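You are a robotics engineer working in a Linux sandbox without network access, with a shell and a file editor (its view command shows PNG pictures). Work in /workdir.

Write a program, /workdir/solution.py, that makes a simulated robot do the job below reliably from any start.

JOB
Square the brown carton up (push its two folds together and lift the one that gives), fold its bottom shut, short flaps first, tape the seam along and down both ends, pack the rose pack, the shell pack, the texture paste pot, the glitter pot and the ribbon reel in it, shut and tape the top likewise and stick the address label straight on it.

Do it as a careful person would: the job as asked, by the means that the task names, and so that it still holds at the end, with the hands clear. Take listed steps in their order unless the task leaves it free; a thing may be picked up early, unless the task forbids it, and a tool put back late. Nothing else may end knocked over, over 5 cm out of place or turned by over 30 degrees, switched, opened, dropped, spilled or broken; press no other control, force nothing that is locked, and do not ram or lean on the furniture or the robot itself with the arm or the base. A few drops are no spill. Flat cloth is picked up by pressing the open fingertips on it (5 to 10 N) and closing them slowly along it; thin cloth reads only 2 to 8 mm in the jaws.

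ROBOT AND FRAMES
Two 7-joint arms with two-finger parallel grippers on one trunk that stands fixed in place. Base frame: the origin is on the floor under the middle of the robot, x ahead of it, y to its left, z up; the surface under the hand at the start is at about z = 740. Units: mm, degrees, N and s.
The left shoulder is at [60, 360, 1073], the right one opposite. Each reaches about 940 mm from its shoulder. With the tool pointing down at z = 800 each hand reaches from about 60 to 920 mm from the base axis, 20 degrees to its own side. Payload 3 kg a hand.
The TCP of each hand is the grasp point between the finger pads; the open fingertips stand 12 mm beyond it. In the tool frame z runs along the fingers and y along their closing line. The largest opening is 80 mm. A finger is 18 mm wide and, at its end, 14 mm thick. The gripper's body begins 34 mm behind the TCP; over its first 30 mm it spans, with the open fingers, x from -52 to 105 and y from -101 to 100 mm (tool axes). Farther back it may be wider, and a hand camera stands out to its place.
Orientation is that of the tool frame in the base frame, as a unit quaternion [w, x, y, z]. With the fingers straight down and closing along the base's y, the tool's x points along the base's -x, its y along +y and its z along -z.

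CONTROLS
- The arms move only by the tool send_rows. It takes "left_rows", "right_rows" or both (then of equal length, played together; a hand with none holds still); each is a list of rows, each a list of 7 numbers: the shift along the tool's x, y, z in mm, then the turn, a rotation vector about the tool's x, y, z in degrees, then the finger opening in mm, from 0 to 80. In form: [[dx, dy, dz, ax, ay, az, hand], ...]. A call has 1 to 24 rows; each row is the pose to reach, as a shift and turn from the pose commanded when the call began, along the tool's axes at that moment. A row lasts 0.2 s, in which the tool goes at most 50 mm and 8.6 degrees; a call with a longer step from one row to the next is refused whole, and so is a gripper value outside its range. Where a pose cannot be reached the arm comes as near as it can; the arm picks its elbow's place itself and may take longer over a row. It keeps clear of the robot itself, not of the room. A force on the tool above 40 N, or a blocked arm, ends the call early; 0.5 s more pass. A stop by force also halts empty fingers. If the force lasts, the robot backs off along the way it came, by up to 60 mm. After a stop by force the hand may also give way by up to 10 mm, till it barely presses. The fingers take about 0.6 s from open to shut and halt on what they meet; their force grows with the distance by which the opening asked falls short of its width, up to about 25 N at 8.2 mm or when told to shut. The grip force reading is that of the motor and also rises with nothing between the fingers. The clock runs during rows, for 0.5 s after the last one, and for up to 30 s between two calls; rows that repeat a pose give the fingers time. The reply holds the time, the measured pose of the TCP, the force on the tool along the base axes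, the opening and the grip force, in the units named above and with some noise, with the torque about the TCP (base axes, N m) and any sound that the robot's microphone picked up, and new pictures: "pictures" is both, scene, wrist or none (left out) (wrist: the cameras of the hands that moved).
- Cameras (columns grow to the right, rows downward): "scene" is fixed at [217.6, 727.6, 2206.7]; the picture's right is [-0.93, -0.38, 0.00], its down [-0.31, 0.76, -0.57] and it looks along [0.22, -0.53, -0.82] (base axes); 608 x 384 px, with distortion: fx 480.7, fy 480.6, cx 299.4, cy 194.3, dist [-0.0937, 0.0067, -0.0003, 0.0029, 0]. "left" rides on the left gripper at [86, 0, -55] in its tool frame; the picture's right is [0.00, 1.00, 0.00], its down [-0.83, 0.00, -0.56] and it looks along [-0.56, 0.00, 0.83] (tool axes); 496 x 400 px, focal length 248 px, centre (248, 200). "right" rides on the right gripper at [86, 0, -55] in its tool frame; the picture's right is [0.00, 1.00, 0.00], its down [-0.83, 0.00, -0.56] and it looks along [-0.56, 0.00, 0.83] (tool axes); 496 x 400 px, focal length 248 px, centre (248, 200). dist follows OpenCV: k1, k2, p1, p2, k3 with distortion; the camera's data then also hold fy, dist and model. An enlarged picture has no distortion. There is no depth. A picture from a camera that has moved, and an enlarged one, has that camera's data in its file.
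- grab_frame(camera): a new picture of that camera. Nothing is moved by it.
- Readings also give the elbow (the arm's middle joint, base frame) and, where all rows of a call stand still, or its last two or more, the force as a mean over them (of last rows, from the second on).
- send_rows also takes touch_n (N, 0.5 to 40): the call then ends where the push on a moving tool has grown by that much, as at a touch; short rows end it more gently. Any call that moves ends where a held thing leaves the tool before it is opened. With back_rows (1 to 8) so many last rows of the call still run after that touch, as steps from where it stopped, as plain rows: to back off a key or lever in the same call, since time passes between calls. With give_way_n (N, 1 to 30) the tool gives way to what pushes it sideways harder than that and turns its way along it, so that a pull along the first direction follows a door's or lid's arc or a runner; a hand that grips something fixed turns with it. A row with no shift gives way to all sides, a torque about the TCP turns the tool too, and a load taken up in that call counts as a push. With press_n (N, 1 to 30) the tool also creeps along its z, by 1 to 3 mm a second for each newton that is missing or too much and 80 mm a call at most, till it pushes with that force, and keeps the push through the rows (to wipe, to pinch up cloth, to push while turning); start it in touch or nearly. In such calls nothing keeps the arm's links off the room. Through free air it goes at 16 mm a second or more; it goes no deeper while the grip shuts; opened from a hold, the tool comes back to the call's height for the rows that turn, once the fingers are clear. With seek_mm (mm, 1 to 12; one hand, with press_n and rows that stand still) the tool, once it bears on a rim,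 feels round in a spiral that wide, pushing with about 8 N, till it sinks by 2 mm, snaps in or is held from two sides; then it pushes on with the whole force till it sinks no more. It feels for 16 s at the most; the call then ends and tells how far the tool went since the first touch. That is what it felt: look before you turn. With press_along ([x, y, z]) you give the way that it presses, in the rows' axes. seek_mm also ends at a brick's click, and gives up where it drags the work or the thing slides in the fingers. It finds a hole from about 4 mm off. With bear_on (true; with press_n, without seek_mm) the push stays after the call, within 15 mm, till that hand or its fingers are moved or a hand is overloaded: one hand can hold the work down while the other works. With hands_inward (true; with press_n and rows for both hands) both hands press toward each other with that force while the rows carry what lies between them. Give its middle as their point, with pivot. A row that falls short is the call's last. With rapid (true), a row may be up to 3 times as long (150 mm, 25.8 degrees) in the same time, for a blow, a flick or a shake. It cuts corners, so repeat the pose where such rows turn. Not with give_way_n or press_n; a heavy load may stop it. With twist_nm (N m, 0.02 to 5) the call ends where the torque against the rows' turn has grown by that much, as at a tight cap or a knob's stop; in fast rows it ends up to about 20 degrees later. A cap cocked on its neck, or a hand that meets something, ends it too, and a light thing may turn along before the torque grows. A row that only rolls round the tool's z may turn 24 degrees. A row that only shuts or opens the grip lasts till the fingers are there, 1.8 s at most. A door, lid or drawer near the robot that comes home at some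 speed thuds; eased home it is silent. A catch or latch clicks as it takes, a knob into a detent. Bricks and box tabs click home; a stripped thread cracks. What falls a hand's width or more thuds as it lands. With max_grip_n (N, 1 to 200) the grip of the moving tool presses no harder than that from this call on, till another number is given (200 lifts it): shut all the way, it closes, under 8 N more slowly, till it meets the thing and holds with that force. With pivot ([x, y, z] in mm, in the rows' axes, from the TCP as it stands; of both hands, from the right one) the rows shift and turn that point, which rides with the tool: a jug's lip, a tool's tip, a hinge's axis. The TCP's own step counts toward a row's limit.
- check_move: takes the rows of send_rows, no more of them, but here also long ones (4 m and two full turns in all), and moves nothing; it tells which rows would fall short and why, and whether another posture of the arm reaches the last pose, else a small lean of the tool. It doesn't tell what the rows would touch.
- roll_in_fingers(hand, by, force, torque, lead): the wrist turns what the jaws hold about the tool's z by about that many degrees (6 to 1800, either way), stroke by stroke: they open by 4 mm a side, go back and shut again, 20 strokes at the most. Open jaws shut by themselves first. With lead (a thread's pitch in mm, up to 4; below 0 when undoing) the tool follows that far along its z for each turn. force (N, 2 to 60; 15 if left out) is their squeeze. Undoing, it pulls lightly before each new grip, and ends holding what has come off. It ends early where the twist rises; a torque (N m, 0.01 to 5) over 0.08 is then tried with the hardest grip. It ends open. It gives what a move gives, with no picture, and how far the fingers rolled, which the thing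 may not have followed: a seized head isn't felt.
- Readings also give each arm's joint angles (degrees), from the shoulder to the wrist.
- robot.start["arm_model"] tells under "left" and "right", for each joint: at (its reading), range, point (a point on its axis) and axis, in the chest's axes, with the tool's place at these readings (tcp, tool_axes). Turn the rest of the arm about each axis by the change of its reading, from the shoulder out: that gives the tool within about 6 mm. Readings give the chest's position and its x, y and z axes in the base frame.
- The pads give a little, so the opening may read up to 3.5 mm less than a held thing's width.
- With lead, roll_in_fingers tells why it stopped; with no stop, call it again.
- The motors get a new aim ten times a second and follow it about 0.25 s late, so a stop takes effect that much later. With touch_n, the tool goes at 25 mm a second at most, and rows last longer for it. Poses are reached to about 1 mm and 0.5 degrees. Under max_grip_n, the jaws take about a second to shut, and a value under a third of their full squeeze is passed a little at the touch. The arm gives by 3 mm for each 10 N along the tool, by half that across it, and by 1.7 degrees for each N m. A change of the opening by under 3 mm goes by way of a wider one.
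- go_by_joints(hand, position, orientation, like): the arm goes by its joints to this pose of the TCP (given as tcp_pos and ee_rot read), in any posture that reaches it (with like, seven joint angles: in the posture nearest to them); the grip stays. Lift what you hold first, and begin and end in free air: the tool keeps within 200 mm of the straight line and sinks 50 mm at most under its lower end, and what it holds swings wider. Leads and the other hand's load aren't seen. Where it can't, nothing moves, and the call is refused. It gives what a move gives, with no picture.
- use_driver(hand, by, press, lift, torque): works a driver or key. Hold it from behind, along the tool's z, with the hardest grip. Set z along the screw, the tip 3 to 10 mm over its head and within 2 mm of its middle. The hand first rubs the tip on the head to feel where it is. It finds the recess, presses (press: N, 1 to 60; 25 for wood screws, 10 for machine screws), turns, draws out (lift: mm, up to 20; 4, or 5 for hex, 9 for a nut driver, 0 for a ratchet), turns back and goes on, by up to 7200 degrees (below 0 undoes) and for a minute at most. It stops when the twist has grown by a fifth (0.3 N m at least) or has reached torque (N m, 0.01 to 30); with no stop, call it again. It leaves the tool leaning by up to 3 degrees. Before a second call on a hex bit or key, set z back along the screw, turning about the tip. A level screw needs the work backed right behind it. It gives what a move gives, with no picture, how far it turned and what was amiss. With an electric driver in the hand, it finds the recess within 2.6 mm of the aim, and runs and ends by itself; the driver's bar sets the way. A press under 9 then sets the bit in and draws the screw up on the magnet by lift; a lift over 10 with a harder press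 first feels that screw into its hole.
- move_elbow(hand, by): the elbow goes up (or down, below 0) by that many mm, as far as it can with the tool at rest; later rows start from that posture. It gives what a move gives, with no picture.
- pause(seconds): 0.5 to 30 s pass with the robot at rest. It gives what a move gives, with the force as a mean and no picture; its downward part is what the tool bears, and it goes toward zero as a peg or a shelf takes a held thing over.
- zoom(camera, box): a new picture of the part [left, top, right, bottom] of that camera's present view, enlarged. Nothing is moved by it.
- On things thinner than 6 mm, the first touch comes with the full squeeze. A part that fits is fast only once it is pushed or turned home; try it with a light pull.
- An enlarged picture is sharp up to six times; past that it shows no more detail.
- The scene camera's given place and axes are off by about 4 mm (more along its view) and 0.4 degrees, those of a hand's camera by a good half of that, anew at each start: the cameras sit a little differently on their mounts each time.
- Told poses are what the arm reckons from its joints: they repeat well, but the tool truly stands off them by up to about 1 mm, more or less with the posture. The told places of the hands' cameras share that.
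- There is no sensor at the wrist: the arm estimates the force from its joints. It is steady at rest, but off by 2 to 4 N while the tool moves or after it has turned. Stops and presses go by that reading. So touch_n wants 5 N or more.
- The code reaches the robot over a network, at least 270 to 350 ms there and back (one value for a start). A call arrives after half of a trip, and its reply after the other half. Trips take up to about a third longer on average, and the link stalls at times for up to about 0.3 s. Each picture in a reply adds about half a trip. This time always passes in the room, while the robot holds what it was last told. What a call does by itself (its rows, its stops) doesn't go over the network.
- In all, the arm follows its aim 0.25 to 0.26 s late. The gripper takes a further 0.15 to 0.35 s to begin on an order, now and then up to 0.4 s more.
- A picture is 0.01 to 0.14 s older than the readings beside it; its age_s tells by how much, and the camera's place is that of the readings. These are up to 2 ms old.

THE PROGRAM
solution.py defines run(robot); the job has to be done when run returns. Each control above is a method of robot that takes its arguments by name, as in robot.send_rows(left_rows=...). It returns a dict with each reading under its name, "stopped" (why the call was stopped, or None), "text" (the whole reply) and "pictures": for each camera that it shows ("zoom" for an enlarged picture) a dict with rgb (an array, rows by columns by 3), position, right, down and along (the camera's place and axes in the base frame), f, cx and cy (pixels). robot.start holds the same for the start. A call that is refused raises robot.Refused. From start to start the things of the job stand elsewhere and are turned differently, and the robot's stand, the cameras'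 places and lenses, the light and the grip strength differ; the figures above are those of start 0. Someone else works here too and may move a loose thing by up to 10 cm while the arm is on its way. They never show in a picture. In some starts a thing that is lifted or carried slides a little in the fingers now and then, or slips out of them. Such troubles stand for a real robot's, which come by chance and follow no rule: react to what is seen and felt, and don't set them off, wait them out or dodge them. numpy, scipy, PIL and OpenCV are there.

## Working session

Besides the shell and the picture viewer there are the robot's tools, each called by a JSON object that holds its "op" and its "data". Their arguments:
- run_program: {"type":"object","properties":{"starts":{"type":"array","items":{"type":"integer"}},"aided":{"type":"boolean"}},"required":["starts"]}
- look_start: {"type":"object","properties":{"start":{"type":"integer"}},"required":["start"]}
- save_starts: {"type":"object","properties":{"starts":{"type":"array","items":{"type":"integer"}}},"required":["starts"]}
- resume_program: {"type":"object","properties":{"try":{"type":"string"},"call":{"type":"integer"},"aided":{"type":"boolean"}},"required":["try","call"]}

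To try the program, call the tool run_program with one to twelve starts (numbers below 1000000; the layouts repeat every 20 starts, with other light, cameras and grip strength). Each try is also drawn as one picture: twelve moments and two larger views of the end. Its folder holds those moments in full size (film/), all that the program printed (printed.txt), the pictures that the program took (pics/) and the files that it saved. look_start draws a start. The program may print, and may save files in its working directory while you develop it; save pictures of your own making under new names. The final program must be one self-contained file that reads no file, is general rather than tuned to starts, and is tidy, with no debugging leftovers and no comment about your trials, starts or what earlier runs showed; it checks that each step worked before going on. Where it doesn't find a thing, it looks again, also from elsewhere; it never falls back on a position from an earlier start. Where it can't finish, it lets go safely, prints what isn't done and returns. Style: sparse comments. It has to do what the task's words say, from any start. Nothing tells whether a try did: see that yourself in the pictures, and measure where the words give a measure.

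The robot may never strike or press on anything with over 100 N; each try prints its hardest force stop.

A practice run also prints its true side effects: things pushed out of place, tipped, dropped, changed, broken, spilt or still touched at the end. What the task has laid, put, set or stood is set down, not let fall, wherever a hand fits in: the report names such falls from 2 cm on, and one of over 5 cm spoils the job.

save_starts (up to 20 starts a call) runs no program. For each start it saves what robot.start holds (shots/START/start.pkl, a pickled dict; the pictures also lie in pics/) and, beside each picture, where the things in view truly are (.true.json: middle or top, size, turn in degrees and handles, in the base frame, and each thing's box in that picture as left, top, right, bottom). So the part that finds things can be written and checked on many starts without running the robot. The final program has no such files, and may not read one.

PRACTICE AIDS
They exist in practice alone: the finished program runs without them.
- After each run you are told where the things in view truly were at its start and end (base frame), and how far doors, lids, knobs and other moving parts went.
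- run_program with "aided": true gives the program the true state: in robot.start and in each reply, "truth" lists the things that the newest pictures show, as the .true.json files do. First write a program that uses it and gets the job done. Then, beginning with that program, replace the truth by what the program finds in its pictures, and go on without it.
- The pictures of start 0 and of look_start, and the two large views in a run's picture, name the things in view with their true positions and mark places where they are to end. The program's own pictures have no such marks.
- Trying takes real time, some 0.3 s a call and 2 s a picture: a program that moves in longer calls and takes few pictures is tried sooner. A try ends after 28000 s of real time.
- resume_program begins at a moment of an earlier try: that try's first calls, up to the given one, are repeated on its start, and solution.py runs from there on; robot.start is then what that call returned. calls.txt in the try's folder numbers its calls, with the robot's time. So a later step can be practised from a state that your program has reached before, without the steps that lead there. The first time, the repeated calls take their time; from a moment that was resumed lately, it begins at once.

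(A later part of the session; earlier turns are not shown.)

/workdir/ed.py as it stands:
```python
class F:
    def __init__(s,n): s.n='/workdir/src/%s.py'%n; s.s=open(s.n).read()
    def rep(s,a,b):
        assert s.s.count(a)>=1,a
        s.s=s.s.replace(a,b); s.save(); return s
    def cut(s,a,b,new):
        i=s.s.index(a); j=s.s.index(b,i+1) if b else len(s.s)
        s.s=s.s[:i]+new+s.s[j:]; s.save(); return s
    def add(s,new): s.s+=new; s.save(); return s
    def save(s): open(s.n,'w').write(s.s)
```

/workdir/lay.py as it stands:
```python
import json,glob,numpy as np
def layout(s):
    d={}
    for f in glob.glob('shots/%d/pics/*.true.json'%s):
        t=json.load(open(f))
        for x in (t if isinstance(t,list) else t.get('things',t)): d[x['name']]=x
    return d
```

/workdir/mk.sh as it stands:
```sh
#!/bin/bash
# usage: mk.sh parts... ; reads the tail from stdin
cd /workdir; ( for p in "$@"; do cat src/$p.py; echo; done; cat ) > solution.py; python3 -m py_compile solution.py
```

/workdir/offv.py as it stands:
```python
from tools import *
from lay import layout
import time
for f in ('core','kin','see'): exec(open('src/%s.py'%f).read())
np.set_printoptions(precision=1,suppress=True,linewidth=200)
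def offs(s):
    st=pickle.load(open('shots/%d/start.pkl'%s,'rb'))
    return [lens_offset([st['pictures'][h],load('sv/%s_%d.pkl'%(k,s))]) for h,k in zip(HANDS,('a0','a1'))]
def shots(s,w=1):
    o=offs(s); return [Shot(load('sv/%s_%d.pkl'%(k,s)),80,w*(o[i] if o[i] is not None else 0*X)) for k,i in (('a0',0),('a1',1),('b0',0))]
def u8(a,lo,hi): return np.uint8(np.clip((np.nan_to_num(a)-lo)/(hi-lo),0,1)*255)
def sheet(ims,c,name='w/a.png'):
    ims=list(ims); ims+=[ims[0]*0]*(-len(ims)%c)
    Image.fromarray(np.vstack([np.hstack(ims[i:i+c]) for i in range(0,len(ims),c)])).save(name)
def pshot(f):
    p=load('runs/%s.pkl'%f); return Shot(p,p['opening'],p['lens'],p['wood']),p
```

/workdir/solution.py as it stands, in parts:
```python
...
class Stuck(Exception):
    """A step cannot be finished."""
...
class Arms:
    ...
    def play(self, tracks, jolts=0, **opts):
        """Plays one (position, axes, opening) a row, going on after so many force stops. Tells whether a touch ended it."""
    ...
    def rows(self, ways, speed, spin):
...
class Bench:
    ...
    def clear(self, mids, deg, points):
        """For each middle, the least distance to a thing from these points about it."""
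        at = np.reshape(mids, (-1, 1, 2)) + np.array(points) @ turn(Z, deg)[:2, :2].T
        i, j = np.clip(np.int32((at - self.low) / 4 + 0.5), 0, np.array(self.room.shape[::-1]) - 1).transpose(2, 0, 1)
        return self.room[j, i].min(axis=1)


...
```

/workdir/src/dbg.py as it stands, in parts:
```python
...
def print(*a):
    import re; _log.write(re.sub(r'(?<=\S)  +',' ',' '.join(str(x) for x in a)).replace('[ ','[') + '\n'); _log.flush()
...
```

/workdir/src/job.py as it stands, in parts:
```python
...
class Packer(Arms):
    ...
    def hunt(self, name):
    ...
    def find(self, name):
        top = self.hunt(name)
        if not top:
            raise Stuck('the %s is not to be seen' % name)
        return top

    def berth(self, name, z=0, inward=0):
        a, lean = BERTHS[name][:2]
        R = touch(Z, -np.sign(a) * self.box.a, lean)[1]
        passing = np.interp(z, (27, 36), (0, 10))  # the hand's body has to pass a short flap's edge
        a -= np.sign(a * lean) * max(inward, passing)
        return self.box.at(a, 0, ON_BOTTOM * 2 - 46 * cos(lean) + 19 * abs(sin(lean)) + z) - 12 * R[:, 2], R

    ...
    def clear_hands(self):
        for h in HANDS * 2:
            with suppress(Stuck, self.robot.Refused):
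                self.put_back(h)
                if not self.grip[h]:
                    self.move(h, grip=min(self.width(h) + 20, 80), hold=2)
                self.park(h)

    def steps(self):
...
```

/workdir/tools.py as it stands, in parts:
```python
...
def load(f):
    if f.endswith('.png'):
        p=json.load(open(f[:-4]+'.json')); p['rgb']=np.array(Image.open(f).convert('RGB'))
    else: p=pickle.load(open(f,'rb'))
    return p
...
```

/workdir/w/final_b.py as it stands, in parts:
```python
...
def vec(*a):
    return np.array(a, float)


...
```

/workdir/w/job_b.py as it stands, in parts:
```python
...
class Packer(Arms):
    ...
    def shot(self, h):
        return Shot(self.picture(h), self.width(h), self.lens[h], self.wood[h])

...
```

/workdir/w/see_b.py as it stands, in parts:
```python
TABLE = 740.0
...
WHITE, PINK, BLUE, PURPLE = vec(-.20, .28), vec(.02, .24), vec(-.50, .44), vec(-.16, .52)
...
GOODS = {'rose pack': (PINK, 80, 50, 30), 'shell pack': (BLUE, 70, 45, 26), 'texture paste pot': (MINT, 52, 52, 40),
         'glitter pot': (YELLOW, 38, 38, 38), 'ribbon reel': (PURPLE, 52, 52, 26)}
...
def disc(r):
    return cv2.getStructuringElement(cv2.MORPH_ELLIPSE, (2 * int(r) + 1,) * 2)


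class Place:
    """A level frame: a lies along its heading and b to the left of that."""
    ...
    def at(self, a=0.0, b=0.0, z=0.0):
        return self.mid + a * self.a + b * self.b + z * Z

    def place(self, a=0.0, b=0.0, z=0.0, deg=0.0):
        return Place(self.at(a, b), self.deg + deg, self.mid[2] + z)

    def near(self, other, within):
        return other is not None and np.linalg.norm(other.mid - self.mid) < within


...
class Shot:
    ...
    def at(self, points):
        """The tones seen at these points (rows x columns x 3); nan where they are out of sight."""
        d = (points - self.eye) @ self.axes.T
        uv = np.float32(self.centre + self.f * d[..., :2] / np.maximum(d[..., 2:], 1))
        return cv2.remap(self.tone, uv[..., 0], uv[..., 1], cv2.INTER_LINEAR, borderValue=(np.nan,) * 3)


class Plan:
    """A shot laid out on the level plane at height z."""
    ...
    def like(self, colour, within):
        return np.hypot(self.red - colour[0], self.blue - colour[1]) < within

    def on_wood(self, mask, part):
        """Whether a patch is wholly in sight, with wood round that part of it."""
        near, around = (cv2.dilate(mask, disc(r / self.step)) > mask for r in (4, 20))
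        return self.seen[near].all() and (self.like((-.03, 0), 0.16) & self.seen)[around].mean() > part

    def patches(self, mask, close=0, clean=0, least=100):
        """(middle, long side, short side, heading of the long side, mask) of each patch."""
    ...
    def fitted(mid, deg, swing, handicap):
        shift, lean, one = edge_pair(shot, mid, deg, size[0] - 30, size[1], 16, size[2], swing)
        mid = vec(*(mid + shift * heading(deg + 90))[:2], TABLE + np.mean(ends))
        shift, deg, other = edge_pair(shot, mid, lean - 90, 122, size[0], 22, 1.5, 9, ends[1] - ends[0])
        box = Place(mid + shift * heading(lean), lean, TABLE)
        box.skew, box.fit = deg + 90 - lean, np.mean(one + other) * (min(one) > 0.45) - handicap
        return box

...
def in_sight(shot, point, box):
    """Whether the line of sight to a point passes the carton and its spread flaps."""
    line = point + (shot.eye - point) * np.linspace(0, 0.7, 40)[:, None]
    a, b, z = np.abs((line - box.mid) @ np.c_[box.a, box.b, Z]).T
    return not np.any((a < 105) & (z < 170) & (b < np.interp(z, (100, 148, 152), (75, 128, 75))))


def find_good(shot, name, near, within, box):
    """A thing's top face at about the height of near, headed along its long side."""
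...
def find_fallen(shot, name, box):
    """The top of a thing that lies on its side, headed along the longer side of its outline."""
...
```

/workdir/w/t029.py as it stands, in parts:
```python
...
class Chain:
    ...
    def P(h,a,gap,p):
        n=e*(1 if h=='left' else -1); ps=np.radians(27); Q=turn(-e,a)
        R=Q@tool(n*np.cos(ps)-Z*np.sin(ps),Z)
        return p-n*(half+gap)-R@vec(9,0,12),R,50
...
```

```bash
cd /workdir; python3 - <<'E'
from ed import F
s=F('see')
s.rep("skew, fit, fallen = 0.0, 0.0, False","skew, fit, fallen = 0.0, 0.0, None")
s.rep("likely = share > 0.75 if pot else share > 0.01 and light > 0.2",
      "likely = pot or light > -0.2 if share > 0.75 else not pot and light > 0.2 and (share > 0.01 or length == width)")
s.rep('''                        found.append((misfit + 200 * unround, Place(mid, deg, near[2])))
    return min(found, key=lambda f: f[0])[1] if found else None''','''                        found.append(Place(mid, deg, near[2]))
                        found[-1].fit = -misfit - 200 * unround
    return best_of(found)''')
s.rep('''def lens_offset(pics):''','''def best_of(places):
    return max(filter(None, places), key=lambda place: place.fit, default=None)


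def lens_offset(pics):''')
s.rep("box = max(fitted(near.at(z=sides), near.deg, 5, 0), fitted(mid, deg, 15, 0.025), key=lambda box: box.fit)","box = best_of([fitted(near.at(z=sides), near.deg, 5, 0), fitted(mid, deg, 15, 0.025)])")
s.cut("def find_fallen","def lies_in",'''def find_fallen(shot, name, box):
    """The top of a thing that lies on its side or stands on end, headed along the longer side of its outline."""
    colour, length, width, height = GOODS[name]
    pot = name.endswith('pot')
    found = []
    for across, tall in {(length, width), (width, length)}:
        plan = Plan(shot, TABLE + 3 + tall - width / 2, shot.eye - 260, shot.eye + 260, 1.0)
        white = plan.like(WHITE, 0.14) & (plan.light > -0.8)
        tinted = plan.like(colour, 0.2) & (plan.light > -1.1) & ~white & ~plan.like((0, 0), 0.16)
        for *_, sheet in plan.patches(white & pot, close=2, clean=20):
            white &= cv2.dilate(sheet, disc(4)) == 0
        for mid, long, short, deg, mask in plan.patches(cv2.medianBlur(np.uint8(tinted | white & pot), 3), close=4, clean=8, least=500):
            misfit = abs(long - across) + abs(short - height)
            if misfit < 20 and tinted[mask > 0].mean() > 0.2 and plan.on_wood(mask, 0.5) and in_sight(shot, mid, box):
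                found.append(Place(mid, deg, TABLE + 3 + tall))
                found[-1].fit, found[-1].fallen = -misfit, 'end' if tall > width else 'side'
    return best_of(found)


''')
E
cat > w/evg2.py <<'E'
from offv import *
import glob,collections,multiprocessing as mp,warnings,os
warnings.simplefilter('ignore'); cv2.setNumThreads(1); np.set_printoptions(precision=2)
def one(f):
    p=load(f)
    if not p.get('truth') or p.get('wood') is None or 'hunt' not in p.get('by',[]): return []
    sh,p=pshot(f[5:-4]); box=Place(p['near']['mid'],p['near']['deg'],TABLE); out=[]
    T={x['name']:x for x in p['truth']}
    for n in GOODS:
        x=T.get(n)
        r=find_good(sh,n,vec(*sh.eye[:2],TABLE+6+GOODS[n][3]),420,box); q=find_fallen(sh,n,box)
        out.append((f[5:-4],n,x and dict(c=np.array(x['centre']),tilt=x['tilt'],z=x['foot_top_z']),sh.eye,box.mid,r and (r.mid,r.fit),q and (q.mid,q.fit,q.fallen)))
    return out
with mp.Pool(2) as P: R=sum(P.map(one,sorted(glob.glob('runs/0[6-9]*/p*.pkl')+glob.glob('runs/1*/p*.pkl'))),[])
pickle.dump(R,open('w/evg2.pkl','wb'))
E
time python3 - < w/evg2.py
cat > w/evg3.py <<'E'
from offv import *
R=pickle.load(open('w/evg2.pkl','rb'))
for n in GOODS:
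    up=[];
    for f,m,x,eye,box,r,q in R:
        if m!=n: continue
        d=lambda k: np.linalg.norm(k[0][:2]-x['c'][:2]) if x else 999
        out=x and np.linalg.norm(box[:2]-x['c'][:2])>130 and x['z'][0]<750
        if r and d(r)>30 and r[0][1]<520: print('FALSE good',f,n,r)
        if q and d(q)>40 and q[0][1]<520: print('FALSE fallen',f,n,q,'good too' if r else '')
        if out and x['tilt']>5: print('tilted',f,n,x['tilt'],x['z'],'off %.0f'%np.linalg.norm(eye[:2]-x['c'][:2]),r and '%.1f %.1f'%(d(r),r[1]),q and '%.1f %.1f %s'%(d(q),q[1],q[2]))
        if out and x['tilt']<=5 and r: up.append((np.linalg.norm(eye[:2]-x['c'][:2]),r[1],q[1] if q else np.nan))
    up=np.array(up); a=up[up[:,0]<60]; b=up[up[:,0]>=60]
    print('==',n,'near',len(a),np.percentile(a[:,1],[0,5,50]),'fallen too',np.isfinite(a[:,2]).sum(),np.sort(a[:,2]-a[:,1])[:np.isfinite(a[:,2]).sum()][-3:],'far',len(b),np.percentile(b[:,1],[0,5,50]),np.isfinite(b[:,2]).sum())
E
python3 - < w/evg3.py | cut -c1-170 | head -120
```

```text
FALSE good 062_start106/p31 rose pack (array([ 456.9, -182.1,  776. ]), np.float64(-14.606800079345703))
FALSE fallen 068_start205/p22 rose pack (array([629.8, 360.9, 823. ]), -19.0, 'end') good too
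tilted 069_start205/p05 rose pack 180 [740.0, 770.0] off 157 2.9 -0.4 None
FALSE fallen 081_start219/p28 rose pack (array([444.7, 302.8, 823. ]), -12.09002685546875, 'end') 
FALSE fallen 081_start219/p31 rose pack (array([443. , 350.8, 823. ]), -7.448566436767578, 'end') 
FALSE good 082_start255/p38 rose pack (array([349.1, 412.2, 776. ]), np.float64(-17.36980438232422))
== rose pack near 30 [-4.1 -2.1 -1. ] fallen too 1 [-18.4] far 16 [-2.6 -2.5 -1.3] 0
FALSE fallen 069_start205/p02 shell pack (array([521.4, 169.1, 813. ]), -16.000009536743164, 'end') 
== shell pack near 42 [-3.8 -3.6 -1.7] fallen too 0 [] far 49 [-4.  -3.5 -1.7] 0
tilted 069_start205/p02 texture paste pot 88 [732.0, 800.0] off 74 None 3.4 -4.4 side
tilted 069_start205/p03 texture paste pot 88 [729.0, 802.0] off 320 None None
tilted 069_start205/p04 texture paste pot 88 [729.0, 802.0] off 228 None None
tilted 069_start205/p05 texture paste pot 88 [729.0, 802.0] off 330 None None
== texture paste pot near 53 [-7.4 -5.8 -4.9] fallen too 53 [-6.8 -6.6 -5.6] far 68 [-21.5  -6.4  -4.8] 34
tilted 068_start204/p33 glitter pot 88 [733.0, 784.0] off 135 None 7.7 -10.2 side
tilted 068_start204/p34 glitter pot 88 [733.0, 784.0] off 136 None 10.3 -11.5 side
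tilted 068_start204/p36 glitter pot 88 [733.0, 784.0] off 345 None None
tilted 068_start204/p38 glitter pot 88 [733.0, 784.0] off 472 None None
tilted 068_start204/p39 glitter pot 88 [733.0, 784.0] off 137 None 10.6 -12.3 side
tilted 068_start204/p40 glitter pot 88 [733.0, 784.0] off 228 None None
tilted 068_start204/p41 glitter pot 88 [733.0, 784.0] off 218 None 5.3 -7.5 side
tilted 068_start204/p42 glitter pot 88 [733.0, 784.0] off 284 None None
tilted 068_start204/p44 glitter pot 88 [733.0, 784.0] off 534 None 522.2 -16.4 side
tilted 069_start205/p03 glitter pot 180 [740.0, 778.0] off 220 5.1 -13.5 2.7 -20.0 side
tilted 069_start205/p04 glitter pot 180 [740.0, 778.0] off 95 2.8 -11.7 0.8 -10.0 side
tilted 069_start205/p05 glitter pot 180 [740.0, 778.0] off 205 5.1 -11.5 3.2 -17.6 side
tilted 072_start204/p01 glitter pot 88 [733.0, 784.0] off 136 None 10.1 -12.3 side
tilted 072_start204/p02 glitter pot 88 [733.0, 784.0] off 79 None None
tilted 072_start204/p03 glitter pot 88 [733.0, 784.0] off 137 None 10.3 -12.3 side
tilted 072_start204/p04 glitter pot 88 [733.0, 784.0] off 80 None None
tilted 072_start204/p05 glitter pot 88 [733.0, 784.0] off 136 None 10.2 -11.4 side
tilted 072_start204/p06 glitter pot 88 [733.0, 784.0] off 79 None None
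tilted 072_start204/p07 glitter pot 88 [733.0, 784.0] off 136 None 10.1 -10.8 side
tilted 072_start204/p08 glitter pot 88 [733.0, 784.0] off 80 None None
tilted 072_start204/p09 glitter pot 88 [733.0, 784.0] off 136 None 10.1 -10.8 side
tilted 072_start204/p10 glitter pot 88 [733.0, 784.0] off 80 None None
tilted 072_start204/p11 glitter pot 88 [733.0, 784.0] off 135 None 10.4 -11.8 side
tilted 072_start204/p12 glitter pot 88 [733.0, 784.0] off 78 None None
tilted 072_start204/p13 glitter pot 88 [733.0, 784.0] off 136 None 10.8 -12.3 side
tilted 072_start204/p14 glitter pot 88 [733.0, 784.0] off 81 None None
tilted 072_start204/p15 glitter pot 88 [733.0, 784.0] off 137 None 10.1 -10.5 side
tilted 072_start204/p16 glitter pot 88 [733.0, 784.0] off 78 None None
tilted 072_start204/p17 glitter pot 88 [733.0, 784.0] off 136 None 10.7 -12.3 side
tilted 072_start204/p18 glitter pot 88 [733.0, 784.0] off 81 None None
tilted 072_start204/p19 glitter pot 88 [733.0, 784.0] off 137 None 10.0 -10.2 side
tilted 072_start204/p20 glitter pot 88 [733.0, 784.0] off 79 None None
tilted 072_start204/p21 glitter pot 88 [733.0, 784.0] off 135 None 10.3 -10.8 side
tilted 072_start204/p22 glitter pot 88 [733.0, 784.0] off 80 None None
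tilted 072_start204/p23 glitter pot 88 [733.0, 784.0] off 135 None 10.7 -11.3 side
tilted 073_start204/p01 glitter pot 88 [733.0, 784.0] off 136 None 9.8 -12.0 side
tilted 073_start204/p02 glitter pot 88 [733.0, 784.0] off 81 None None
tilted 073_start204/p03 glitter pot 88 [733.0, 784.0] off 137 None 10.1 -11.5 side
== glitter pot near 48 [-7.3 -6.1 -4.4] fallen too 48 [4.3 4.8 6.2] far 122 [-14.7  -7.1  -5. ] 97
tilted 069_start205/p04 ribbon reel 90 [734.0, 797.0] off 264 None 6.8 -12.3 side
tilted 069_start205/p05 ribbon reel 90 [734.0, 797.0] off 179 None None
== ribbon reel near 80 [-4.9 -3.7 -1.7] fallen too 0 [] far 256 [-20.6  -9.9  -3.3] 0
real	8m20.691s
user	14m9.484s
sys	0m39.345s
```

```bash
cd /workdir; python3 - <<'E'
from offv import *
ims=[]
for f,n,m in (('068_start205/p22','rose pack',(629.8,360.9,823)),('081_start219/p28','rose pack',(444.7,302.8,823)),('081_start219/p31','rose pack',(443,350.8,823)),('069_start205/p02','shell pack',(521.4,169.1,813)),('068_start204/p44','glitter pot',None),('069_start205/p05','ribbon reel',None)):
    sh,p=pshot(f); box=Place(p['near']['mid'],p['near']['deg'],TABLE)
    im=np.array(p['rgb']).copy(); q=find_fallen(sh,n,box)
    if q:
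        c,l,w,h=GOODS[n]
        d=(q.mid-w/2*Z-sh.eye)@sh.axes.T; uv=sh.centre+sh.f*d[:2]/d[2]; cv2.circle(im,tuple(int(v) for v in uv),25,(255,0,0),1)
        t=sh.at(q.mid-w/2*Z+np.dstack([*np.mgrid[-10:11,-10:11],np.zeros((21,21))])).reshape(-1,3); print(f,n,np.nanmedian(t,axis=0).round(2).tolist(),c)
    ims.append(im)
sheet(ims,3)
E
```

```text
068_start205/p22 rose pack [-0.8999999761581421, -0.14000000059604645, 0.14000000059604645] [0.  0.2]
081_start219/p28 rose pack [0.46000000834465027, -0.11999999731779099, 0.10000000149011612] [0.  0.2]
081_start219/p31 rose pack [0.4300000071525574, -0.11999999731779099, 0.09000000357627869] [0.  0.2]
069_start205/p02 shell pack [-0.5199999809265137, -0.5299999713897705, 0.44999998807907104] [-0.5  0.4]
068_start204/p44 glitter pot [0.2800000011920929, -0.10000000149011612, -0.1599999964237213] [-0.1 -0.3]
```

View /workdir/w/a.png

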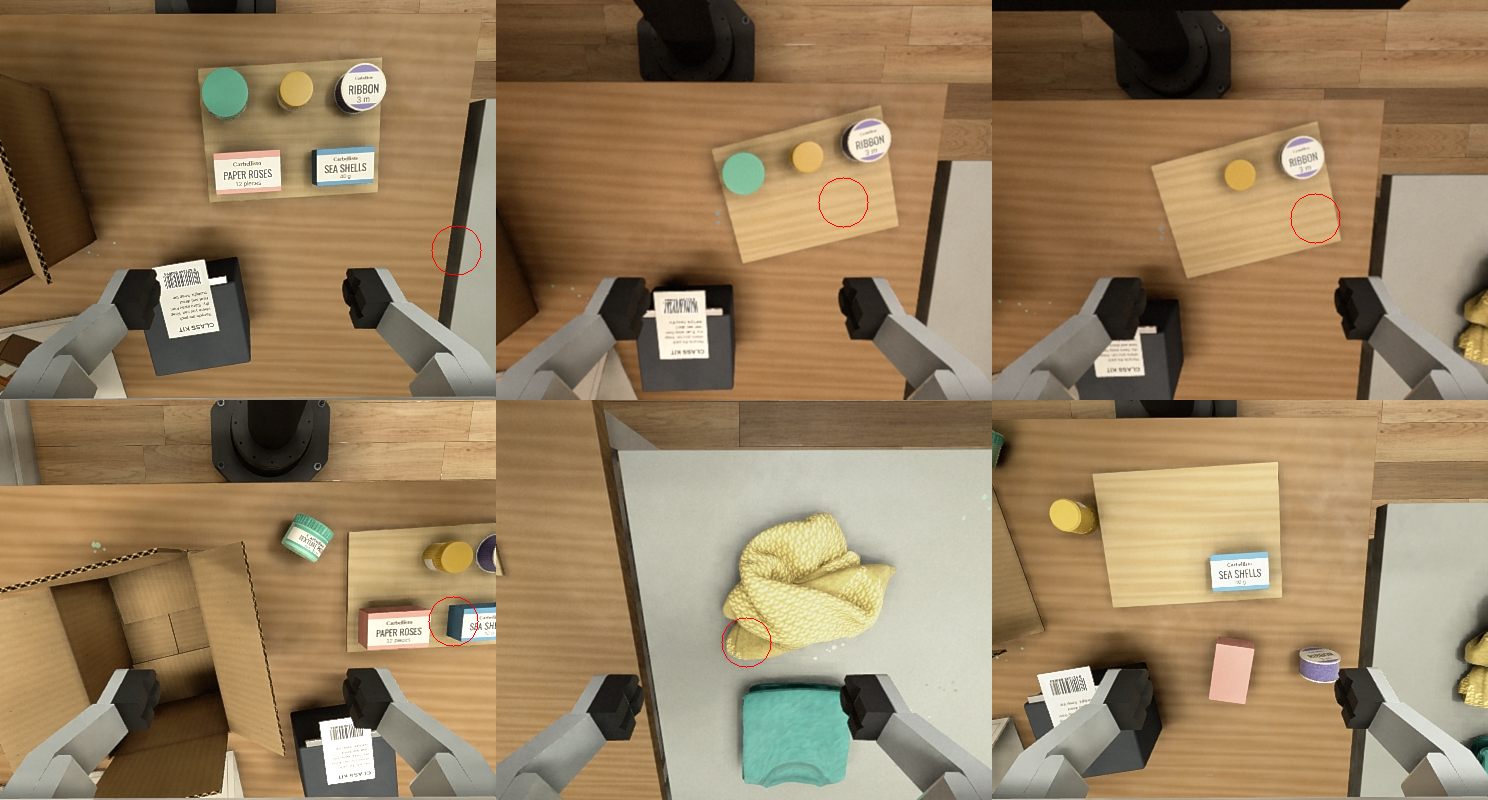

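```bash
cd /workdir; python3 - <<'E'
from ed import F
s=F('see')
s.rep("if misfit < 20 and likely and","if misfit < (20 if length == width else 12) and likely and")
s.rep('''            misfit = abs(long - across) + abs(short - height)
            if misfit < 20 and tinted[mask > 0].mean() > 0.2 and plan''','''            misfit = abs(long - across) + abs(short - height)
            share = (tinted & plan.like(colour, 0.2 if length == width else 0.14))[mask > 0].mean()
            if misfit < 20 and share > 0.2 and plan''')
j=F('job')
j.cut("    def find(self, name):","    def berth",'''    def find(self, name):
        """Looks for a thing, and again from straight above where it has moved."""
        for _ in range(3):
            was, top = self.things.get(name), self.hunt(name)
            if not top:
                raise Stuck('the %s is not to be seen' % name)
            if top.near(was, 25):
                break
        return top

''')
j.rep('''        top = self.find(name)
        if top.fallen:
            top = self.find(name)
''','''        top = self.find(name)
''')
j.rep('''        if self.things[name].fallen:
''','''        if self.things[name].fallen == 'end':
            return [(deg, tilt, 0, 13, 0, width, -tilt / 2) for tilt in (40, 30, 20, 10) for deg in (90, 270)]
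        if self.things[name].fallen:
''')
E
cat > w/drop.py <<'E'
class Drop(Spy):
    dropped=set()
    def stow(self,h,name):
        if name in self.dropped: return super().stow(h,name)
        self.dropped.add(name)
        rng=np.random.default_rng(int(self.last['time']*10))
        tr=self.rows({h:[self.berth(name,190)]},150,40)[h]; k=int(rng.uniform(0,1)*len(tr)); print('  DROP',name,k,len(tr))
        self.taken_at.clear()
        self.play({h:tr[:k]+[(p,R,self.width(h)+8) for p,R,_ in (tr+tr[-1:]*3)[k:k+3]]}); raise Slipped
    def plan_pick(self,name,leeway):
        r=super().plan_pick(name,leeway); t=self.things[name]; print('  PICK',name,t.mid,t.fallen,'%.1f'%t.fit,r[0],r[2],r[1][2][1][:,2].round(2).tolist()); return r
def run(robot):
    A=Drop(robot)
    if not steps(A,'survey','spread'): return
    ok=[steps(A,n,n) or A.clear_hands() for n in 'rose shell paste glitter reel'.split()]
    if steps(A,'lift','tape2'): A.clear_hands()
E
./mk.sh core kin see job dbg spy < w/drop.py; python3 -m py_compile solution.py; grep -n "def put_back" -A22 src/job.py; cat sum.sh lg.sh
```

```text
362:    def put_back(self, h):
363-        if h in self.taken_at:
364-            p, R = self.taken_at[h]
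365-            self.rise(h, 1040)
366-            self.ready(h, [(vec(p[0], p[1], 1060), R), (p, R)])
367-            self.move(h, p + 25 * Z, speed=150)
368-            self.move(h, p - 5 * Z, touch_n=7, speed=15)
369-            del self.taken_at[h]
370-            self.move(h, grip=min(self.width(h) + 25, 80), hold=2)
371-            self.move(h, p + 250 * Z)
372-
373-    def take_gun(self):
374-        """Takes the gun by its handle with a finger against the roll, which keeps it from turning in the grip."""
375-        def handle(a, z, opening=None):
376-            return self.gun.at(a, -27, 29 + z), tool(-Z, -self.gun.a), opening
377-
378-        for _ in range(6):
379-            self.rise('right', 1060)
380-            self.grip['right'] = 80
381-            self.ready('right', [handle(-73, 290), handle(-73, 0)], sway=12)
382-            self.move('right', *handle(-73, 150))
383-            self.gun = find_gun(self.shot('right')) or self.search('tape gun', find_gun, -540)
384-            if np.linalg.norm(self.pos('right') - handle(-73, 150)[0]) > 20:
#!/bin/bash
# usage: sum.sh n  (last n runs)
cd /workdir; for d in $(ls runs | tail -$1); do echo "## $d $(grep '^==' runs/$d/log.txt | tail -1)"; grep -B1 "note:" runs/$d/log.txt | grep -v '^--' | sed 's/##.*//' | cut -c1-150; grep "FAILED\|in hand" runs/$d/log.txt | sed 's/np.float64//g; s/\(\.[0-9]\)[0-9]*/\1/g' | cut -c1-200; done
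#!/bin/bash
# usage: lg.sh run from to   (call numbers)
cd /workdir; awk -v a=$2 -v b=$3 '/^  \. /{n=$2} n>=a&&n<=b' runs/$1/log.txt | sed 's/##.*//; s/^  \. //; s/np.float64//g; s/\(\.[0-9]\)[0-9]*/\1/g; s/ t[0-9]* [a-z_]*\/[a-z_]*\// /' | cut -c1-170
```

{"op": "run_program", "data": {"starts": [340,342,345,347,351,356], "aided": true}}

```text
start 340: the program ran to its end; ended at 1193 s after 488 calls; force stops 1, the hardest at 46 N; side effects: ck shells was dropped, not set down; shell pack was let fall 21 cm into its place; glitter pot was let fall 3 cm into its place; ribbon reel was let fall 4 cm into its place; picture: runs/094_start340/film.png
truly, at the start (base frame, mm): brown carton middle [626.0, -282.0, 742.0], turned -112.0 degrees; rose pack middle [578.0, 127.0, 761.0], turned -101.0 degrees; brown carton inside top [585.0, -265.0, 813.0], turned -112.0 degrees; shell pack middle [556.0, 9.0, 759.0], turned -101.0 degrees; texture paste pot middle [670.0, 129.0, 766.0], turned -101.0 degrees; glitter pot middle [655.0, 51.0, 765.0], turned -101.0 degrees; ribbon reel middle [640.0, -28.0, 759.0], turned -101.0 degrees; address label middle [756.0, 55.0, 815.0], turned -91.0 degrees; brown carton back bottom flap middle [494.0, -379.0, 751.0], turned to 0.0 degrees (shut 90.0, open 0.0); brown carton front bottom flap middle [546.0, -249.0, 742.0], turned to 0.0 degrees (shut 90.0, open 0.0); brown carton back wall middle [574.0, -411.0, 751.0], turned to 178.0 degrees (shut 90.0, open 0.0); brown carton left bottom flap middle [561.0, -223.0, 748.0], turned to 0.0 degrees (shut 90.0, open 0.0); order board middle [611.0, 59.0, 743.0], turned -101.0 degrees; brown carton left wall middle [637.0, -254.0, 748.0], turned to 2.0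 degrees (shut 90.0, open 0.0); brown carton back top flap middle [654.0, -444.0, 751.0], turned to 0.0 degrees (shut 90.0, open 0.0); label feeder middle [794.0, 55.0, 777.0], turned -91.0 degrees
truly, at the end (base frame, mm): brown carton middle [491.0, -462.0, 792.0], turned 172.0 degrees; texture paste pot middle [554.0, -404.0, 767.0], turned 132.0 degrees; glitter pot middle [445.0, -382.0, 766.0], turned -91.0 degrees; address label middle [756.0, 55.0, 815.0], turned -91.0 degrees; brown carton front top flap middle [490.0, -465.0, 879.0], turned to -5.4 degrees (shut 90.0, open 0.0); brown carton back top flap middle [506.0, -316.0, 879.0], turned to -4.0 degrees (shut 90.0, open 0.0); brown carton right top flap middle [428.0, -379.0, 858.0], turned to 58.0 degrees (shut 90.0, open 0.0); brown carton left top flap middle [569.0, -402.0, 858.0], turned to 58.1 degrees (shut 90.0, open 0.0); brown carton back wall middle [506.0, -319.0, 792.0], turned to 92.5 degrees (shut 90.0, open 0.0); brown carton front bottom flap middle [496.0, -426.0, 742.0], turned to 90.0 degrees (shut 90.0, open 0.0); brown carton right wall middle [398.0, -375.0, 792.0], turned to 87.5 degrees (shut 90.0, open 0.0); brown carton left wall middle [599.0, -405.0, 792.0], turned to 87.5 degrees (shut 90.0, open 0.0); brown carton left bottom flap middle [564.0, -401.0, 745.0], turned to 89.7 degrees (shut 90.0, open 0.0); brown carton right bottom flap middle [433.0, -379.0, 745.0], turned to 89.7 degrees (shut 90.0, open 0.0); teal tape gun middle [775.0, -633.0, 769.0], turned 17.0 degrees
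truly, parts that move: brown carton back bottom flap turns from 90 (shut) to 0 (open) degrees: 0 at the start, -1.5 to 90.3 on the way, 90 at the end; brown carton front bottom flap turns from 90 (shut) to 0 (open) degrees: 0 at the start, -1 to 90.3 on the way, 90 at the end; brown carton back wall turns from 90 (shut) to 0 (open) degrees: 178 at the start, 45 to 178 on the way, 92.5 at the end; brown carton left bottom flap turns from 90 (shut) to 0 (open) degrees: 0 at the start, 0 to 112.7 on the way, 89.7 at the end; brown carton left wall turns from 90 (shut) to 0 (open) degrees: 2 at the start, 2 to 135 on the way, 87.5 at the end; brown carton back top flap turns from 90 (shut) to 0 (open) degrees: 0 at the start, -95.9 to 14.7 on the way, -4 at the end; brown carton left top flap turns from 90 (shut) to 0 (open) degrees: 0 at the start, -2.7 to 112.7 on the way, 58.1 at the end; brown carton front top flap turns from 90 (shut) to 0 (open) degrees: 0 at the start, -96.7 to 13.5 on the way, -5.4 at the end

start 342: the program ran to its end; ended at 1611 s after 655 calls; force stops 1, the hardest at 40 N; side effects: ck gun is still touched; picture: runs/094_start342/film.png
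truly, at the start (base frame, mm): brown carton middle [667.0, -186.0, 742.0], turned -88.0 degrees; rose pack middle [526.0, 189.0, 761.0], turned -105.0 degrees; brown carton inside top [622.0, -188.0, 813.0], turned -88.0 degrees; shell pack middle [496.0, 73.0, 759.0], turned -105.0 degrees; texture paste pot middle [618.0, 186.0, 766.0], turned -105.0 degrees; glitter pot middle [598.0, 109.0, 765.0], turned -105.0 degrees; ribbon reel middle [578.0, 31.0, 759.0], turned -105.0 degrees; address label middle [735.0, 115.0, 815.0], turned -71.0 degrees; label feeder middle [771.0, 128.0, 777.0], turned -71.0 degrees; brown carton back bottom flap middle [586.0, -330.0, 751.0], turned to 0.0 degrees (shut 90.0, open 0.0); order board middle [555.0, 120.0, 743.0], turned -105.0 degrees; brown carton front bottom flap middle [581.0, -190.0, 742.0], turned to 0.0 degrees (shut 90.0, open 0.0); brown carton back wall middle [672.0, -326.0, 751.0], turned to 178.0 degrees (shut 90.0, open 0.0); brown carton left bottom flap middle [583.0, -160.0, 748.0], turned to 0.0 degrees (shut 90.0, open 0.0); brown carton left wall middle [666.0, -156.0, 748.0], turned to 2.0 degrees (shut 90.0, open 0.0); teal tape gun middle [625.0, -529.0, 769.0], turned 0.0 degrees
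truly, at the end (base frame, mm): brown carton middle [586.0, -334.0, 792.0], turned 120.0 degrees; shell pack middle [676.0, -335.0, 760.0], turned -62.0 degrees; texture paste pot middle [715.0, -318.0, 773.0], turned 120.0 degrees; ribbon reel middle [665.0, -293.0, 788.0], turned 77.0 degrees; address label middle [735.0, 115.0, 815.0], turned -71.0 degrees; brown carton right top flap middle [616.0, -238.0, 841.0], turned to 86.6 degrees (shut 90.0, open 0.0); teal tape gun middle [644.0, -312.0, 998.0], turned -46.0 degrees; brown carton back top flap middle [737.0, -242.0, 857.0], turned to -66.5 degrees (shut 90.0, open 0.0); brown carton right wall middle [597.0, -208.0, 792.0], turned to 87.7 degrees (shut 90.0, open 0.0); brown carton back wall middle [708.0, -258.0, 792.0], turned to 92.3 degrees (shut 90.0, open 0.0); brown carton left top flap middle [679.0, -355.0, 837.0], turned to 93.5 degrees (shut 90.0, open 0.0); brown carton back bottom flap middle [677.0, -276.0, 742.0], turned to 90.0 degrees (shut 90.0, open 0.0); brown carton front top flap middle [557.0, -351.0, 853.0], turned to -73.2 degrees (shut 90.0, open 0.0); brown carton front bottom flap middle [617.0, -317.0, 742.0], turned to 90.0 degrees (shut 90.0, open 0.0); brown carton left wall middle [698.0, -385.0, 792.0], turned to 87.7 degrees (shut 90.0, open 0.0); carton leaflet middle [933.0, -232.0, 873.0], turned -91.0 degrees
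truly, parts that move: brown carton back bottom flap turns from 90 (shut) to 0 (open) degrees: 0 at the start, -1.5 to 90.3 on the way, 90 at the end; brown carton front bottom flap turns from 90 (shut) to 0 (open) degrees: 0 at the start, -0.6 to 90.3 on the way, 90 at the end; brown carton back wall turns from 90 (shut) to 0 (open) degrees: 178 at the start, 45 to 178 on the way, 92.3 at the end; brown carton left bottom flap turns from 90 (shut) to 0 (open) degrees: 0 at the start, 0 to 112.7 on the way, 89.7 at the end; brown carton left wall turns from 90 (shut) to 0 (open) degrees: 2 at the start, 2 to 135 on the way, 87.7 at the end; brown carton back top flap turns from 90 (shut) to 0 (open) degrees: 0 at the start, -127.1 to 2.6 on the way, -66.5 at the end; brown carton front top flap turns from 90 (shut) to 0 (open) degrees: 0 at the start, -123.6 to 2.1 on the way, -73.2 at the end; brown carton left top flap turns from 90 (shut) to 0 (open) degrees: 0 at the start, -2.1 to 114.9 on the way, 93.5 at the end

start 345: the program ran to its end; ended at 1428 s after 596 calls; force stops 0; side effects: ck flowers was dropped, not set down; ck paste was dropped, not set down; ck glitter was dropped, not set down; rose pack was let fall 21 cm into its place; texture paste pot was let fall 20 cm into its place; glitter pot was let fall 23 cm into its place; picture: runs/094_start345/film.png
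truly, at the start (base frame, mm): brown carton middle [497.0, -281.0, 742.0], turned -84.0 degrees; rose pack middle [539.0, 110.0, 761.0], turned 93.0 degrees; brown carton inside top [452.0, -285.0, 813.0], turned -84.0 degrees; shell pack middle [532.0, 230.0, 759.0], turned 93.0 degrees; texture paste pot middle [450.0, 86.0, 766.0], turned 93.0 degrees; glitter pot middle [446.0, 166.0, 765.0], turned 93.0 degrees; ribbon reel middle [441.0, 246.0, 759.0], turned 93.0 degrees; address label middle [682.0, 38.0, 815.0], turned -81.0 degrees; order board middle [491.0, 168.0, 743.0], turned 93.0 degrees; brown carton left bottom flap middle [412.0, -259.0, 748.0], turned to 0.0 degrees (shut 90.0, open 0.0); label feeder middle [720.0, 44.0, 777.0], turned -81.0 degrees; brown carton front bottom flap middle [411.0, -289.0, 742.0], turned to 0.0 degrees (shut 90.0, open 0.0); brown carton left wall middle [494.0, -251.0, 748.0], turned to 2.0 degrees (shut 90.0, open 0.0); brown carton back bottom flap middle [424.0, -428.0, 751.0], turned to 0.0 degrees (shut 90.0, open 0.0); brown carton back wall middle [510.0, -420.0, 751.0], turned to 178.0 degrees (shut 90.0, open 0.0); brown carton left top flap middle [576.0, -243.0, 748.0], turned to 0.0 degrees (shut 90.0, open 0.0)
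truly, at the end (base frame, mm): brown carton middle [551.0, -315.0, 792.0], turned -167.0 degrees; glitter pot middle [473.0, -113.0, 759.0], turned 50.0 degrees; ribbon reel middle [539.0, -245.0, 794.0], turned -42.0 degrees; brown carton right top flap middle [468.0, -258.0, 839.0], turned to 90.0 degrees (shut 90.0, open 0.0); brown carton front top flap middle [544.0, -280.0, 843.0], turned to 90.3 degrees (shut 90.0, open 0.0); brown carton right wall middle [434.0, -267.0, 792.0], turned to 87.8 degrees (shut 90.0, open 0.0); teal tape gun middle [601.0, -631.0, 769.0], turned -9.0 degrees; order board middle [491.0, 168.0, 743.0], turned 93.0 degrees; brown carton back top flap middle [523.0, -210.0, 843.0], turned to 90.3 degrees (shut 90.0, open 0.0)
truly, parts that move: brown carton left bottom flap turns from 90 (shut) to 0 (open) degrees: 0 at the start, 0 to 112.3 on the way, 89.7 at the end; brown carton front bottom flap turns from 90 (shut) to 0 (open) degrees: 0 at the start, -0.2 to 90.3 on the way, 90 at the end; brown carton left wall turns from 90 (shut) to 0 (open) degrees: 2 at the start, 2 to 135 on the way, 87.8 at the end; brown carton back bottom flap turns from 90 (shut) to 0 (open) degrees: 0 at the start, -1.5 to 90.3 on the way, 90 at the end; brown carton back wall turns from 90 (shut) to 0 (open) degrees: 178 at the start, 45 to 178 on the way, 92.2 at the end; brown carton left top flap turns from 90 (shut) to 0 (open) degrees: 0 at the start, -0.4 to 113.5 on the way, 90 at the end; brown carton back top flap turns from 90 (shut) to 0 (open) degrees: 0 at the start, -98.1 to 90.3 on the way, 90.3 at the end; brown carton front top flap turns from 90 (shut) to 0 (open) degrees: 0 at the start, -97.8 to 90.3 on the way, 90.3 at the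 end

start 347: the program ran to its end; ended at 264 s after 118 calls; force stops 0; side effects: ck carton back bottom is still touched; ck carton front bottom is still touched; picture: runs/094_start347/film.png
truly, at the start (base frame, mm): brown carton middle [518.0, -141.0, 742.0], turned -89.0 degrees; rose pack middle [438.0, 238.0, 761.0], turned -85.0 degrees; brown carton inside top [474.0, -142.0, 813.0], turned -89.0 degrees; shell pack middle [448.0, 118.0, 759.0], turned -85.0 degrees; texture paste pot middle [526.0, 265.0, 766.0], turned -85.0 degrees; glitter pot middle [533.0, 185.0, 765.0], turned -85.0 degrees; ribbon reel middle [539.0, 105.0, 759.0], turned -85.0 degrees; address label middle [641.0, 83.0, 815.0], turned -66.0 degrees; brown carton back top flap middle [606.0, -280.0, 751.0], turned to 0.0 degrees (shut 90.0, open 0.0); brown carton front top flap middle [605.0, -140.0, 742.0], turned to 0.0 degrees (shut 90.0, open 0.0); brown carton left top flap middle [601.0, -110.0, 748.0], turned to 0.0 degrees (shut 90.0, open 0.0); brown carton back wall middle [520.0, -281.0, 751.0], turned to 178.0 degrees (shut 90.0, open 0.0); brown carton left wall middle [518.0, -111.0, 748.0], turned to 2.0 degrees (shut 90.0, open 0.0); brown carton back bottom flap middle [434.0, -282.0, 751.0], turned to 0.0 degrees (shut 90.0, open 0.0); carton leaflet middle [893.0, -225.0, 873.0], turned -92.0 degrees; brown carton front bottom flap middle [432.0, -142.0, 742.0], turned to 0.0 degrees (shut 90.0, open 0.0)
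truly, at the end (base frame, mm): brown carton middle [555.0, -292.0, 861.0], turned 11.0 degrees; rose pack middle [438.0, 238.0, 761.0], turned -85.0 degrees; brown carton inside top [542.0, -222.0, 906.0], turned 11.0 degrees; shell pack middle [448.0, 118.0, 759.0], turned -85.0 degrees; texture paste pot middle [526.0, 265.0, 766.0], turned -85.0 degrees; glitter pot middle [533.0, 185.0, 765.0], turned -85.0 degrees; ribbon reel middle [539.0, 105.0, 759.0], turned -85.0 degrees; address label middle [641.0, 83.0, 815.0], turned -66.0 degrees; brown carton left bottom flap middle [479.0, -234.0, 908.0], turned to 90.0 degrees (shut 90.0, open 0.0); brown carton left wall middle [444.0, -240.0, 861.0], turned to 88.1 degrees (shut 90.0, open 0.0); brown carton back bottom flap middle [539.0, -185.0, 912.0], turned to 90.3 degrees (shut 90.0, open 0.0); brown carton front bottom flap middle [548.0, -257.0, 912.0], turned to 90.3 degrees (shut 90.0, open 0.0); brown carton back wall middle [533.0, -150.0, 861.0], turned to 91.9 degrees (shut 90.0, open 0.0); brown carton right bottom flap middle [609.0, -208.0, 908.0], turned to 90.0 degrees (shut 90.0, open 0.0); brown carton left top flap middle [444.0, -240.0, 779.0], turned to 0.0 degrees (shut 90.0, open 0.0); brown carton back top flap middle [533.0, -150.0, 775.0], turned to -0.2 degrees (shut 90.0, open 0.0)
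truly, parts that move: brown carton back top flap turns from 90 (shut) to 0 (open) degrees: 0 at the start, -0.6 to 1.9 on the way, -0.2 at the end; brown carton front top flap turns from 90 (shut) to 0 (open) degrees: 0 at the start, -0.1 to 2.4 on the way, 2 at the end; brown carton left top flap turns from 90 (shut) to 0 (open) degrees: 0 at the start, 0 to 0 on the way, 0 at the end; brown carton back wall turns from 90 (shut) to 0 (open) degrees: 178 at the start, 45 to 178 on the way, 91.9 at the end; brown carton left wall turns from 90 (shut) to 0 (open) degrees: 2 at the start, 2 to 135 on the way, 88.1 at the end; brown carton back bottom flap turns from 90 (shut) to 0 (open) degrees: 0 at the start, -1.5 to 90.3 on the way, 90.3 at the end; brown carton front bottom flap turns from 90 (shut) to 0 (open) degrees: 0 at the start, -0.8 to 90.3 on the way, 90.3 at the end; brown carton left bottom flap turns from 90 (shut) to 0 (open) degrees: 0 at the start, 0 to 111.8 on the way, 90 at the end

start 351: the program ran to its end; ended at 1633 s after 656 calls; force stops 0; side effects: ck carton back top is still touched; ck carton front top is still touched; ck flowers was dropped, not set down; ck ribbon was dropped, not set down; rose pack was let fall 20 cm into its place; texture paste pot was let fall 3 cm into its place; picture: runs/094_start351/film.png
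truly, at the start (base frame, mm): brown carton middle [618.0, -166.0, 742.0], turned -103.0 degrees; rose pack middle [527.0, 223.0, 761.0], turned -92.0 degrees; brown carton inside top [574.0, -156.0, 813.0], turned -103.0 degrees; shell pack middle [524.0, 103.0, 759.0], turned -92.0 degrees; texture paste pot middle [617.0, 240.0, 766.0], turned -92.0 degrees; glitter pot middle [615.0, 160.0, 765.0], turned -92.0 degrees; ribbon reel middle [613.0, 80.0, 759.0], turned -92.0 degrees; address label middle [773.0, 106.0, 815.0], turned -65.0 degrees; brown carton left bottom flap middle [544.0, -118.0, 748.0], turned to 0.0 degrees (shut 90.0, open 0.0); order board middle [570.0, 161.0, 743.0], turned -92.0 degrees; brown carton front bottom flap middle [533.0, -147.0, 742.0], turned to 0.0 degrees (shut 90.0, open 0.0); brown carton left wall middle [624.0, -136.0, 748.0], turned to 2.0 degrees (shut 90.0, open 0.0); brown carton back bottom flap middle [503.0, -283.0, 751.0], turned to 0.0 degrees (shut 90.0, open 0.0); brown carton back wall middle [587.0, -302.0, 751.0], turned to 178.0 degrees (shut 90.0, open 0.0); brown carton right bottom flap middle [500.0, -313.0, 744.0], turned to -0.0 degrees (shut 90.0, open 0.0); brown carton right wall middle [580.0, -332.0, 744.0], turned to 2.0 degrees (shut 90.0, open 0.0)
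truly, at the end (base frame, mm): brown carton middle [569.0, -263.0, 792.0], turned -167.0 degrees; address label middle [773.0, 106.0, 815.0], turned -65.0 degrees; brown carton right top flap middle [485.0, -208.0, 839.0], turned to 90.0 degrees (shut 90.0, open 0.0); brown carton back top flap middle [539.0, -159.0, 843.0], turned to 90.3 degrees (shut 90.0, open 0.0); brown carton front top flap middle [561.0, -228.0, 843.0], turned to 90.3 degrees (shut 90.0, open 0.0); brown carton right wall middle [450.0, -217.0, 792.0], turned to 87.6 degrees (shut 90.0, open 0.0); brown carton back wall middle [530.0, -124.0, 792.0], turned to 92.4 degrees (shut 90.0, open 0.0); brown carton left top flap middle [614.0, -180.0, 839.0], turned to 90.0 degrees (shut 90.0, open 0.0); brown carton left wall middle [649.0, -170.0, 792.0], turned to 87.6 degrees (shut 90.0, open 0.0); order board middle [570.0, 161.0, 743.0], turned -92.0 degrees; teal tape gun middle [678.0, -662.0, 767.0], turned 44.0 degrees
truly, parts that move: brown carton left bottom flap turns from 90 (shut) to 0 (open) degrees: 0 at the start, 0 to 112.6 on the way, 89.7 at the end; brown carton front bottom flap turns from 90 (shut) to 0 (open) degrees: 0 at the start, -0.2 to 90.3 on the way, 90 at the end; brown carton left wall turns from 90 (shut) to 0 (open) degrees: 2 at the start, 2 to 135 on the way, 87.6 at the end; brown carton back bottom flap turns from 90 (shut) to 0 (open) degrees: 0 at the start, -1.5 to 90.3 on the way, 90 at the end; brown carton back wall turns from 90 (shut) to 0 (open) degrees: 178 at the start, 45 to 178 on the way, 92.4 at the end; brown carton right bottom flap turns from 90 (shut) to 0 (open) degrees: -0 at the start, -0 to 114.1 on the way, 89.7 at the end; brown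 carton right wall turns from 90 (shut) to 0 (open) degrees: 2 at the start, 2 to 135 on the way, 87.6 at the end; brown carton back top flap turns from 90 (shut) to 0 (open) degrees: 0 at the start, -98.3 to 90.3 on the way, 90.3 at the end

start 356: the program ran to its end; ended at 1443 s after 582 calls; force stops 0; side effects: none; picture: runs/094_start356/film.png
truly, at the start (base frame, mm): brown carton middle [557.0, -235.0, 742.0], turned -17.0 degrees; rose pack middle [544.0, 139.0, 761.0], turned 66.0 degrees; brown carton inside top [544.0, -277.0, 813.0], turned -17.0 degrees; shell pack middle [594.0, 248.0, 759.0], turned 66.0 degrees; texture paste pot middle [454.0, 158.0, 766.0], turned 66.0 degrees; glitter pot middle [487.0, 231.0, 765.0], turned 66.0 degrees; ribbon reel middle [520.0, 304.0, 759.0], turned 66.0 degrees; address label middle [714.0, 90.0, 815.0], turned -82.0 degrees; brown carton left bottom flap middle [504.0, -305.0, 748.0], turned to 0.0 degrees (shut 90.0, open 0.0); brown carton left wall middle [528.0, -226.0, 748.0], turned to 2.0 degrees (shut 90.0, open 0.0); brown carton front bottom flap middle [532.0, -317.0, 742.0], turned to 0.0 degrees (shut 90.0, open 0.0); brown carton left top flap middle [551.0, -147.0, 748.0], turned to 0.0 degrees (shut 90.0, open 0.0); brown carton front top flap middle [581.0, -152.0, 742.0], turned to 0.0 degrees (shut 90.0, open 0.0); order board middle [528.0, 212.0, 743.0], turned 66.0 degrees; brown carton back bottom flap middle [666.0, -358.0, 751.0], turned to 0.0 degrees (shut 90.0, open 0.0); brown carton back wall middle [691.0, -275.0, 751.0], turned to 178.0 degrees (shut 90.0, open 0.0)
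truly, at the end (base frame, mm): brown carton middle [571.0, -256.0, 792.0], turned -166.0 degrees; rose pack middle [510.0, -201.0, 762.0], turned -164.0 degrees; shell pack middle [599.0, -178.0, 760.0], turned -166.0 degrees; texture paste pot middle [611.0, -183.0, 799.0], turned -77.0 degrees; glitter pot middle [500.0, -202.0, 796.0], turned -21.0 degrees; ribbon reel middle [554.0, -186.0, 789.0], turned -16.0 degrees; address label middle [714.0, 90.0, 815.0], turned -82.0 degrees; order board middle [528.0, 212.0, 743.0], turned 66.0 degrees; brown carton right top flap middle [487.0, -202.0, 839.0], turned to 90.0 degrees (shut 90.0, open 0.0); brown carton front top flap middle [563.0, -222.0, 843.0], turned to 90.3 degrees (shut 90.0, open 0.0)
truly, parts that move: brown carton left bottom flap turns from 90 (shut) to 0 (open) degrees: 0 at the start, 0 to 112.7 on the way, 89.7 at the end; brown carton left wall turns from 90 (shut) to 0 (open) degrees: 2 at the start, 2 to 135 on the way, 87.5 at the end; brown carton front bottom flap turns from 90 (shut) to 0 (open) degrees: 0 at the start, -0.1 to 90.3 on the way, 90 at the end; brown carton left top flap turns from 90 (shut) to 0 (open) degrees: 0 at the start, -2.1 to 103.8 on the way, 90 at the end; brown carton front top flap turns from 90 (shut) to 0 (open) degrees: 0 at the start, -99 to 90.3 on the way, 90.3 at the end; brown carton back bottom flap turns from 90 (shut) to 0 (open) degrees: 0 at the start, -1.5 to 90.3 on the way, 90 at the end; brown carton back wall turns from 90 (shut) to 0 (open) degrees: 178 at the start, 45 to 178 on the way, 92.5 at the end; brown carton back top flap turns from 90 (shut) to 0 (open) degrees: 0 at the start, -96.6 to 90.3 on the way, 90.3 at the end
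```

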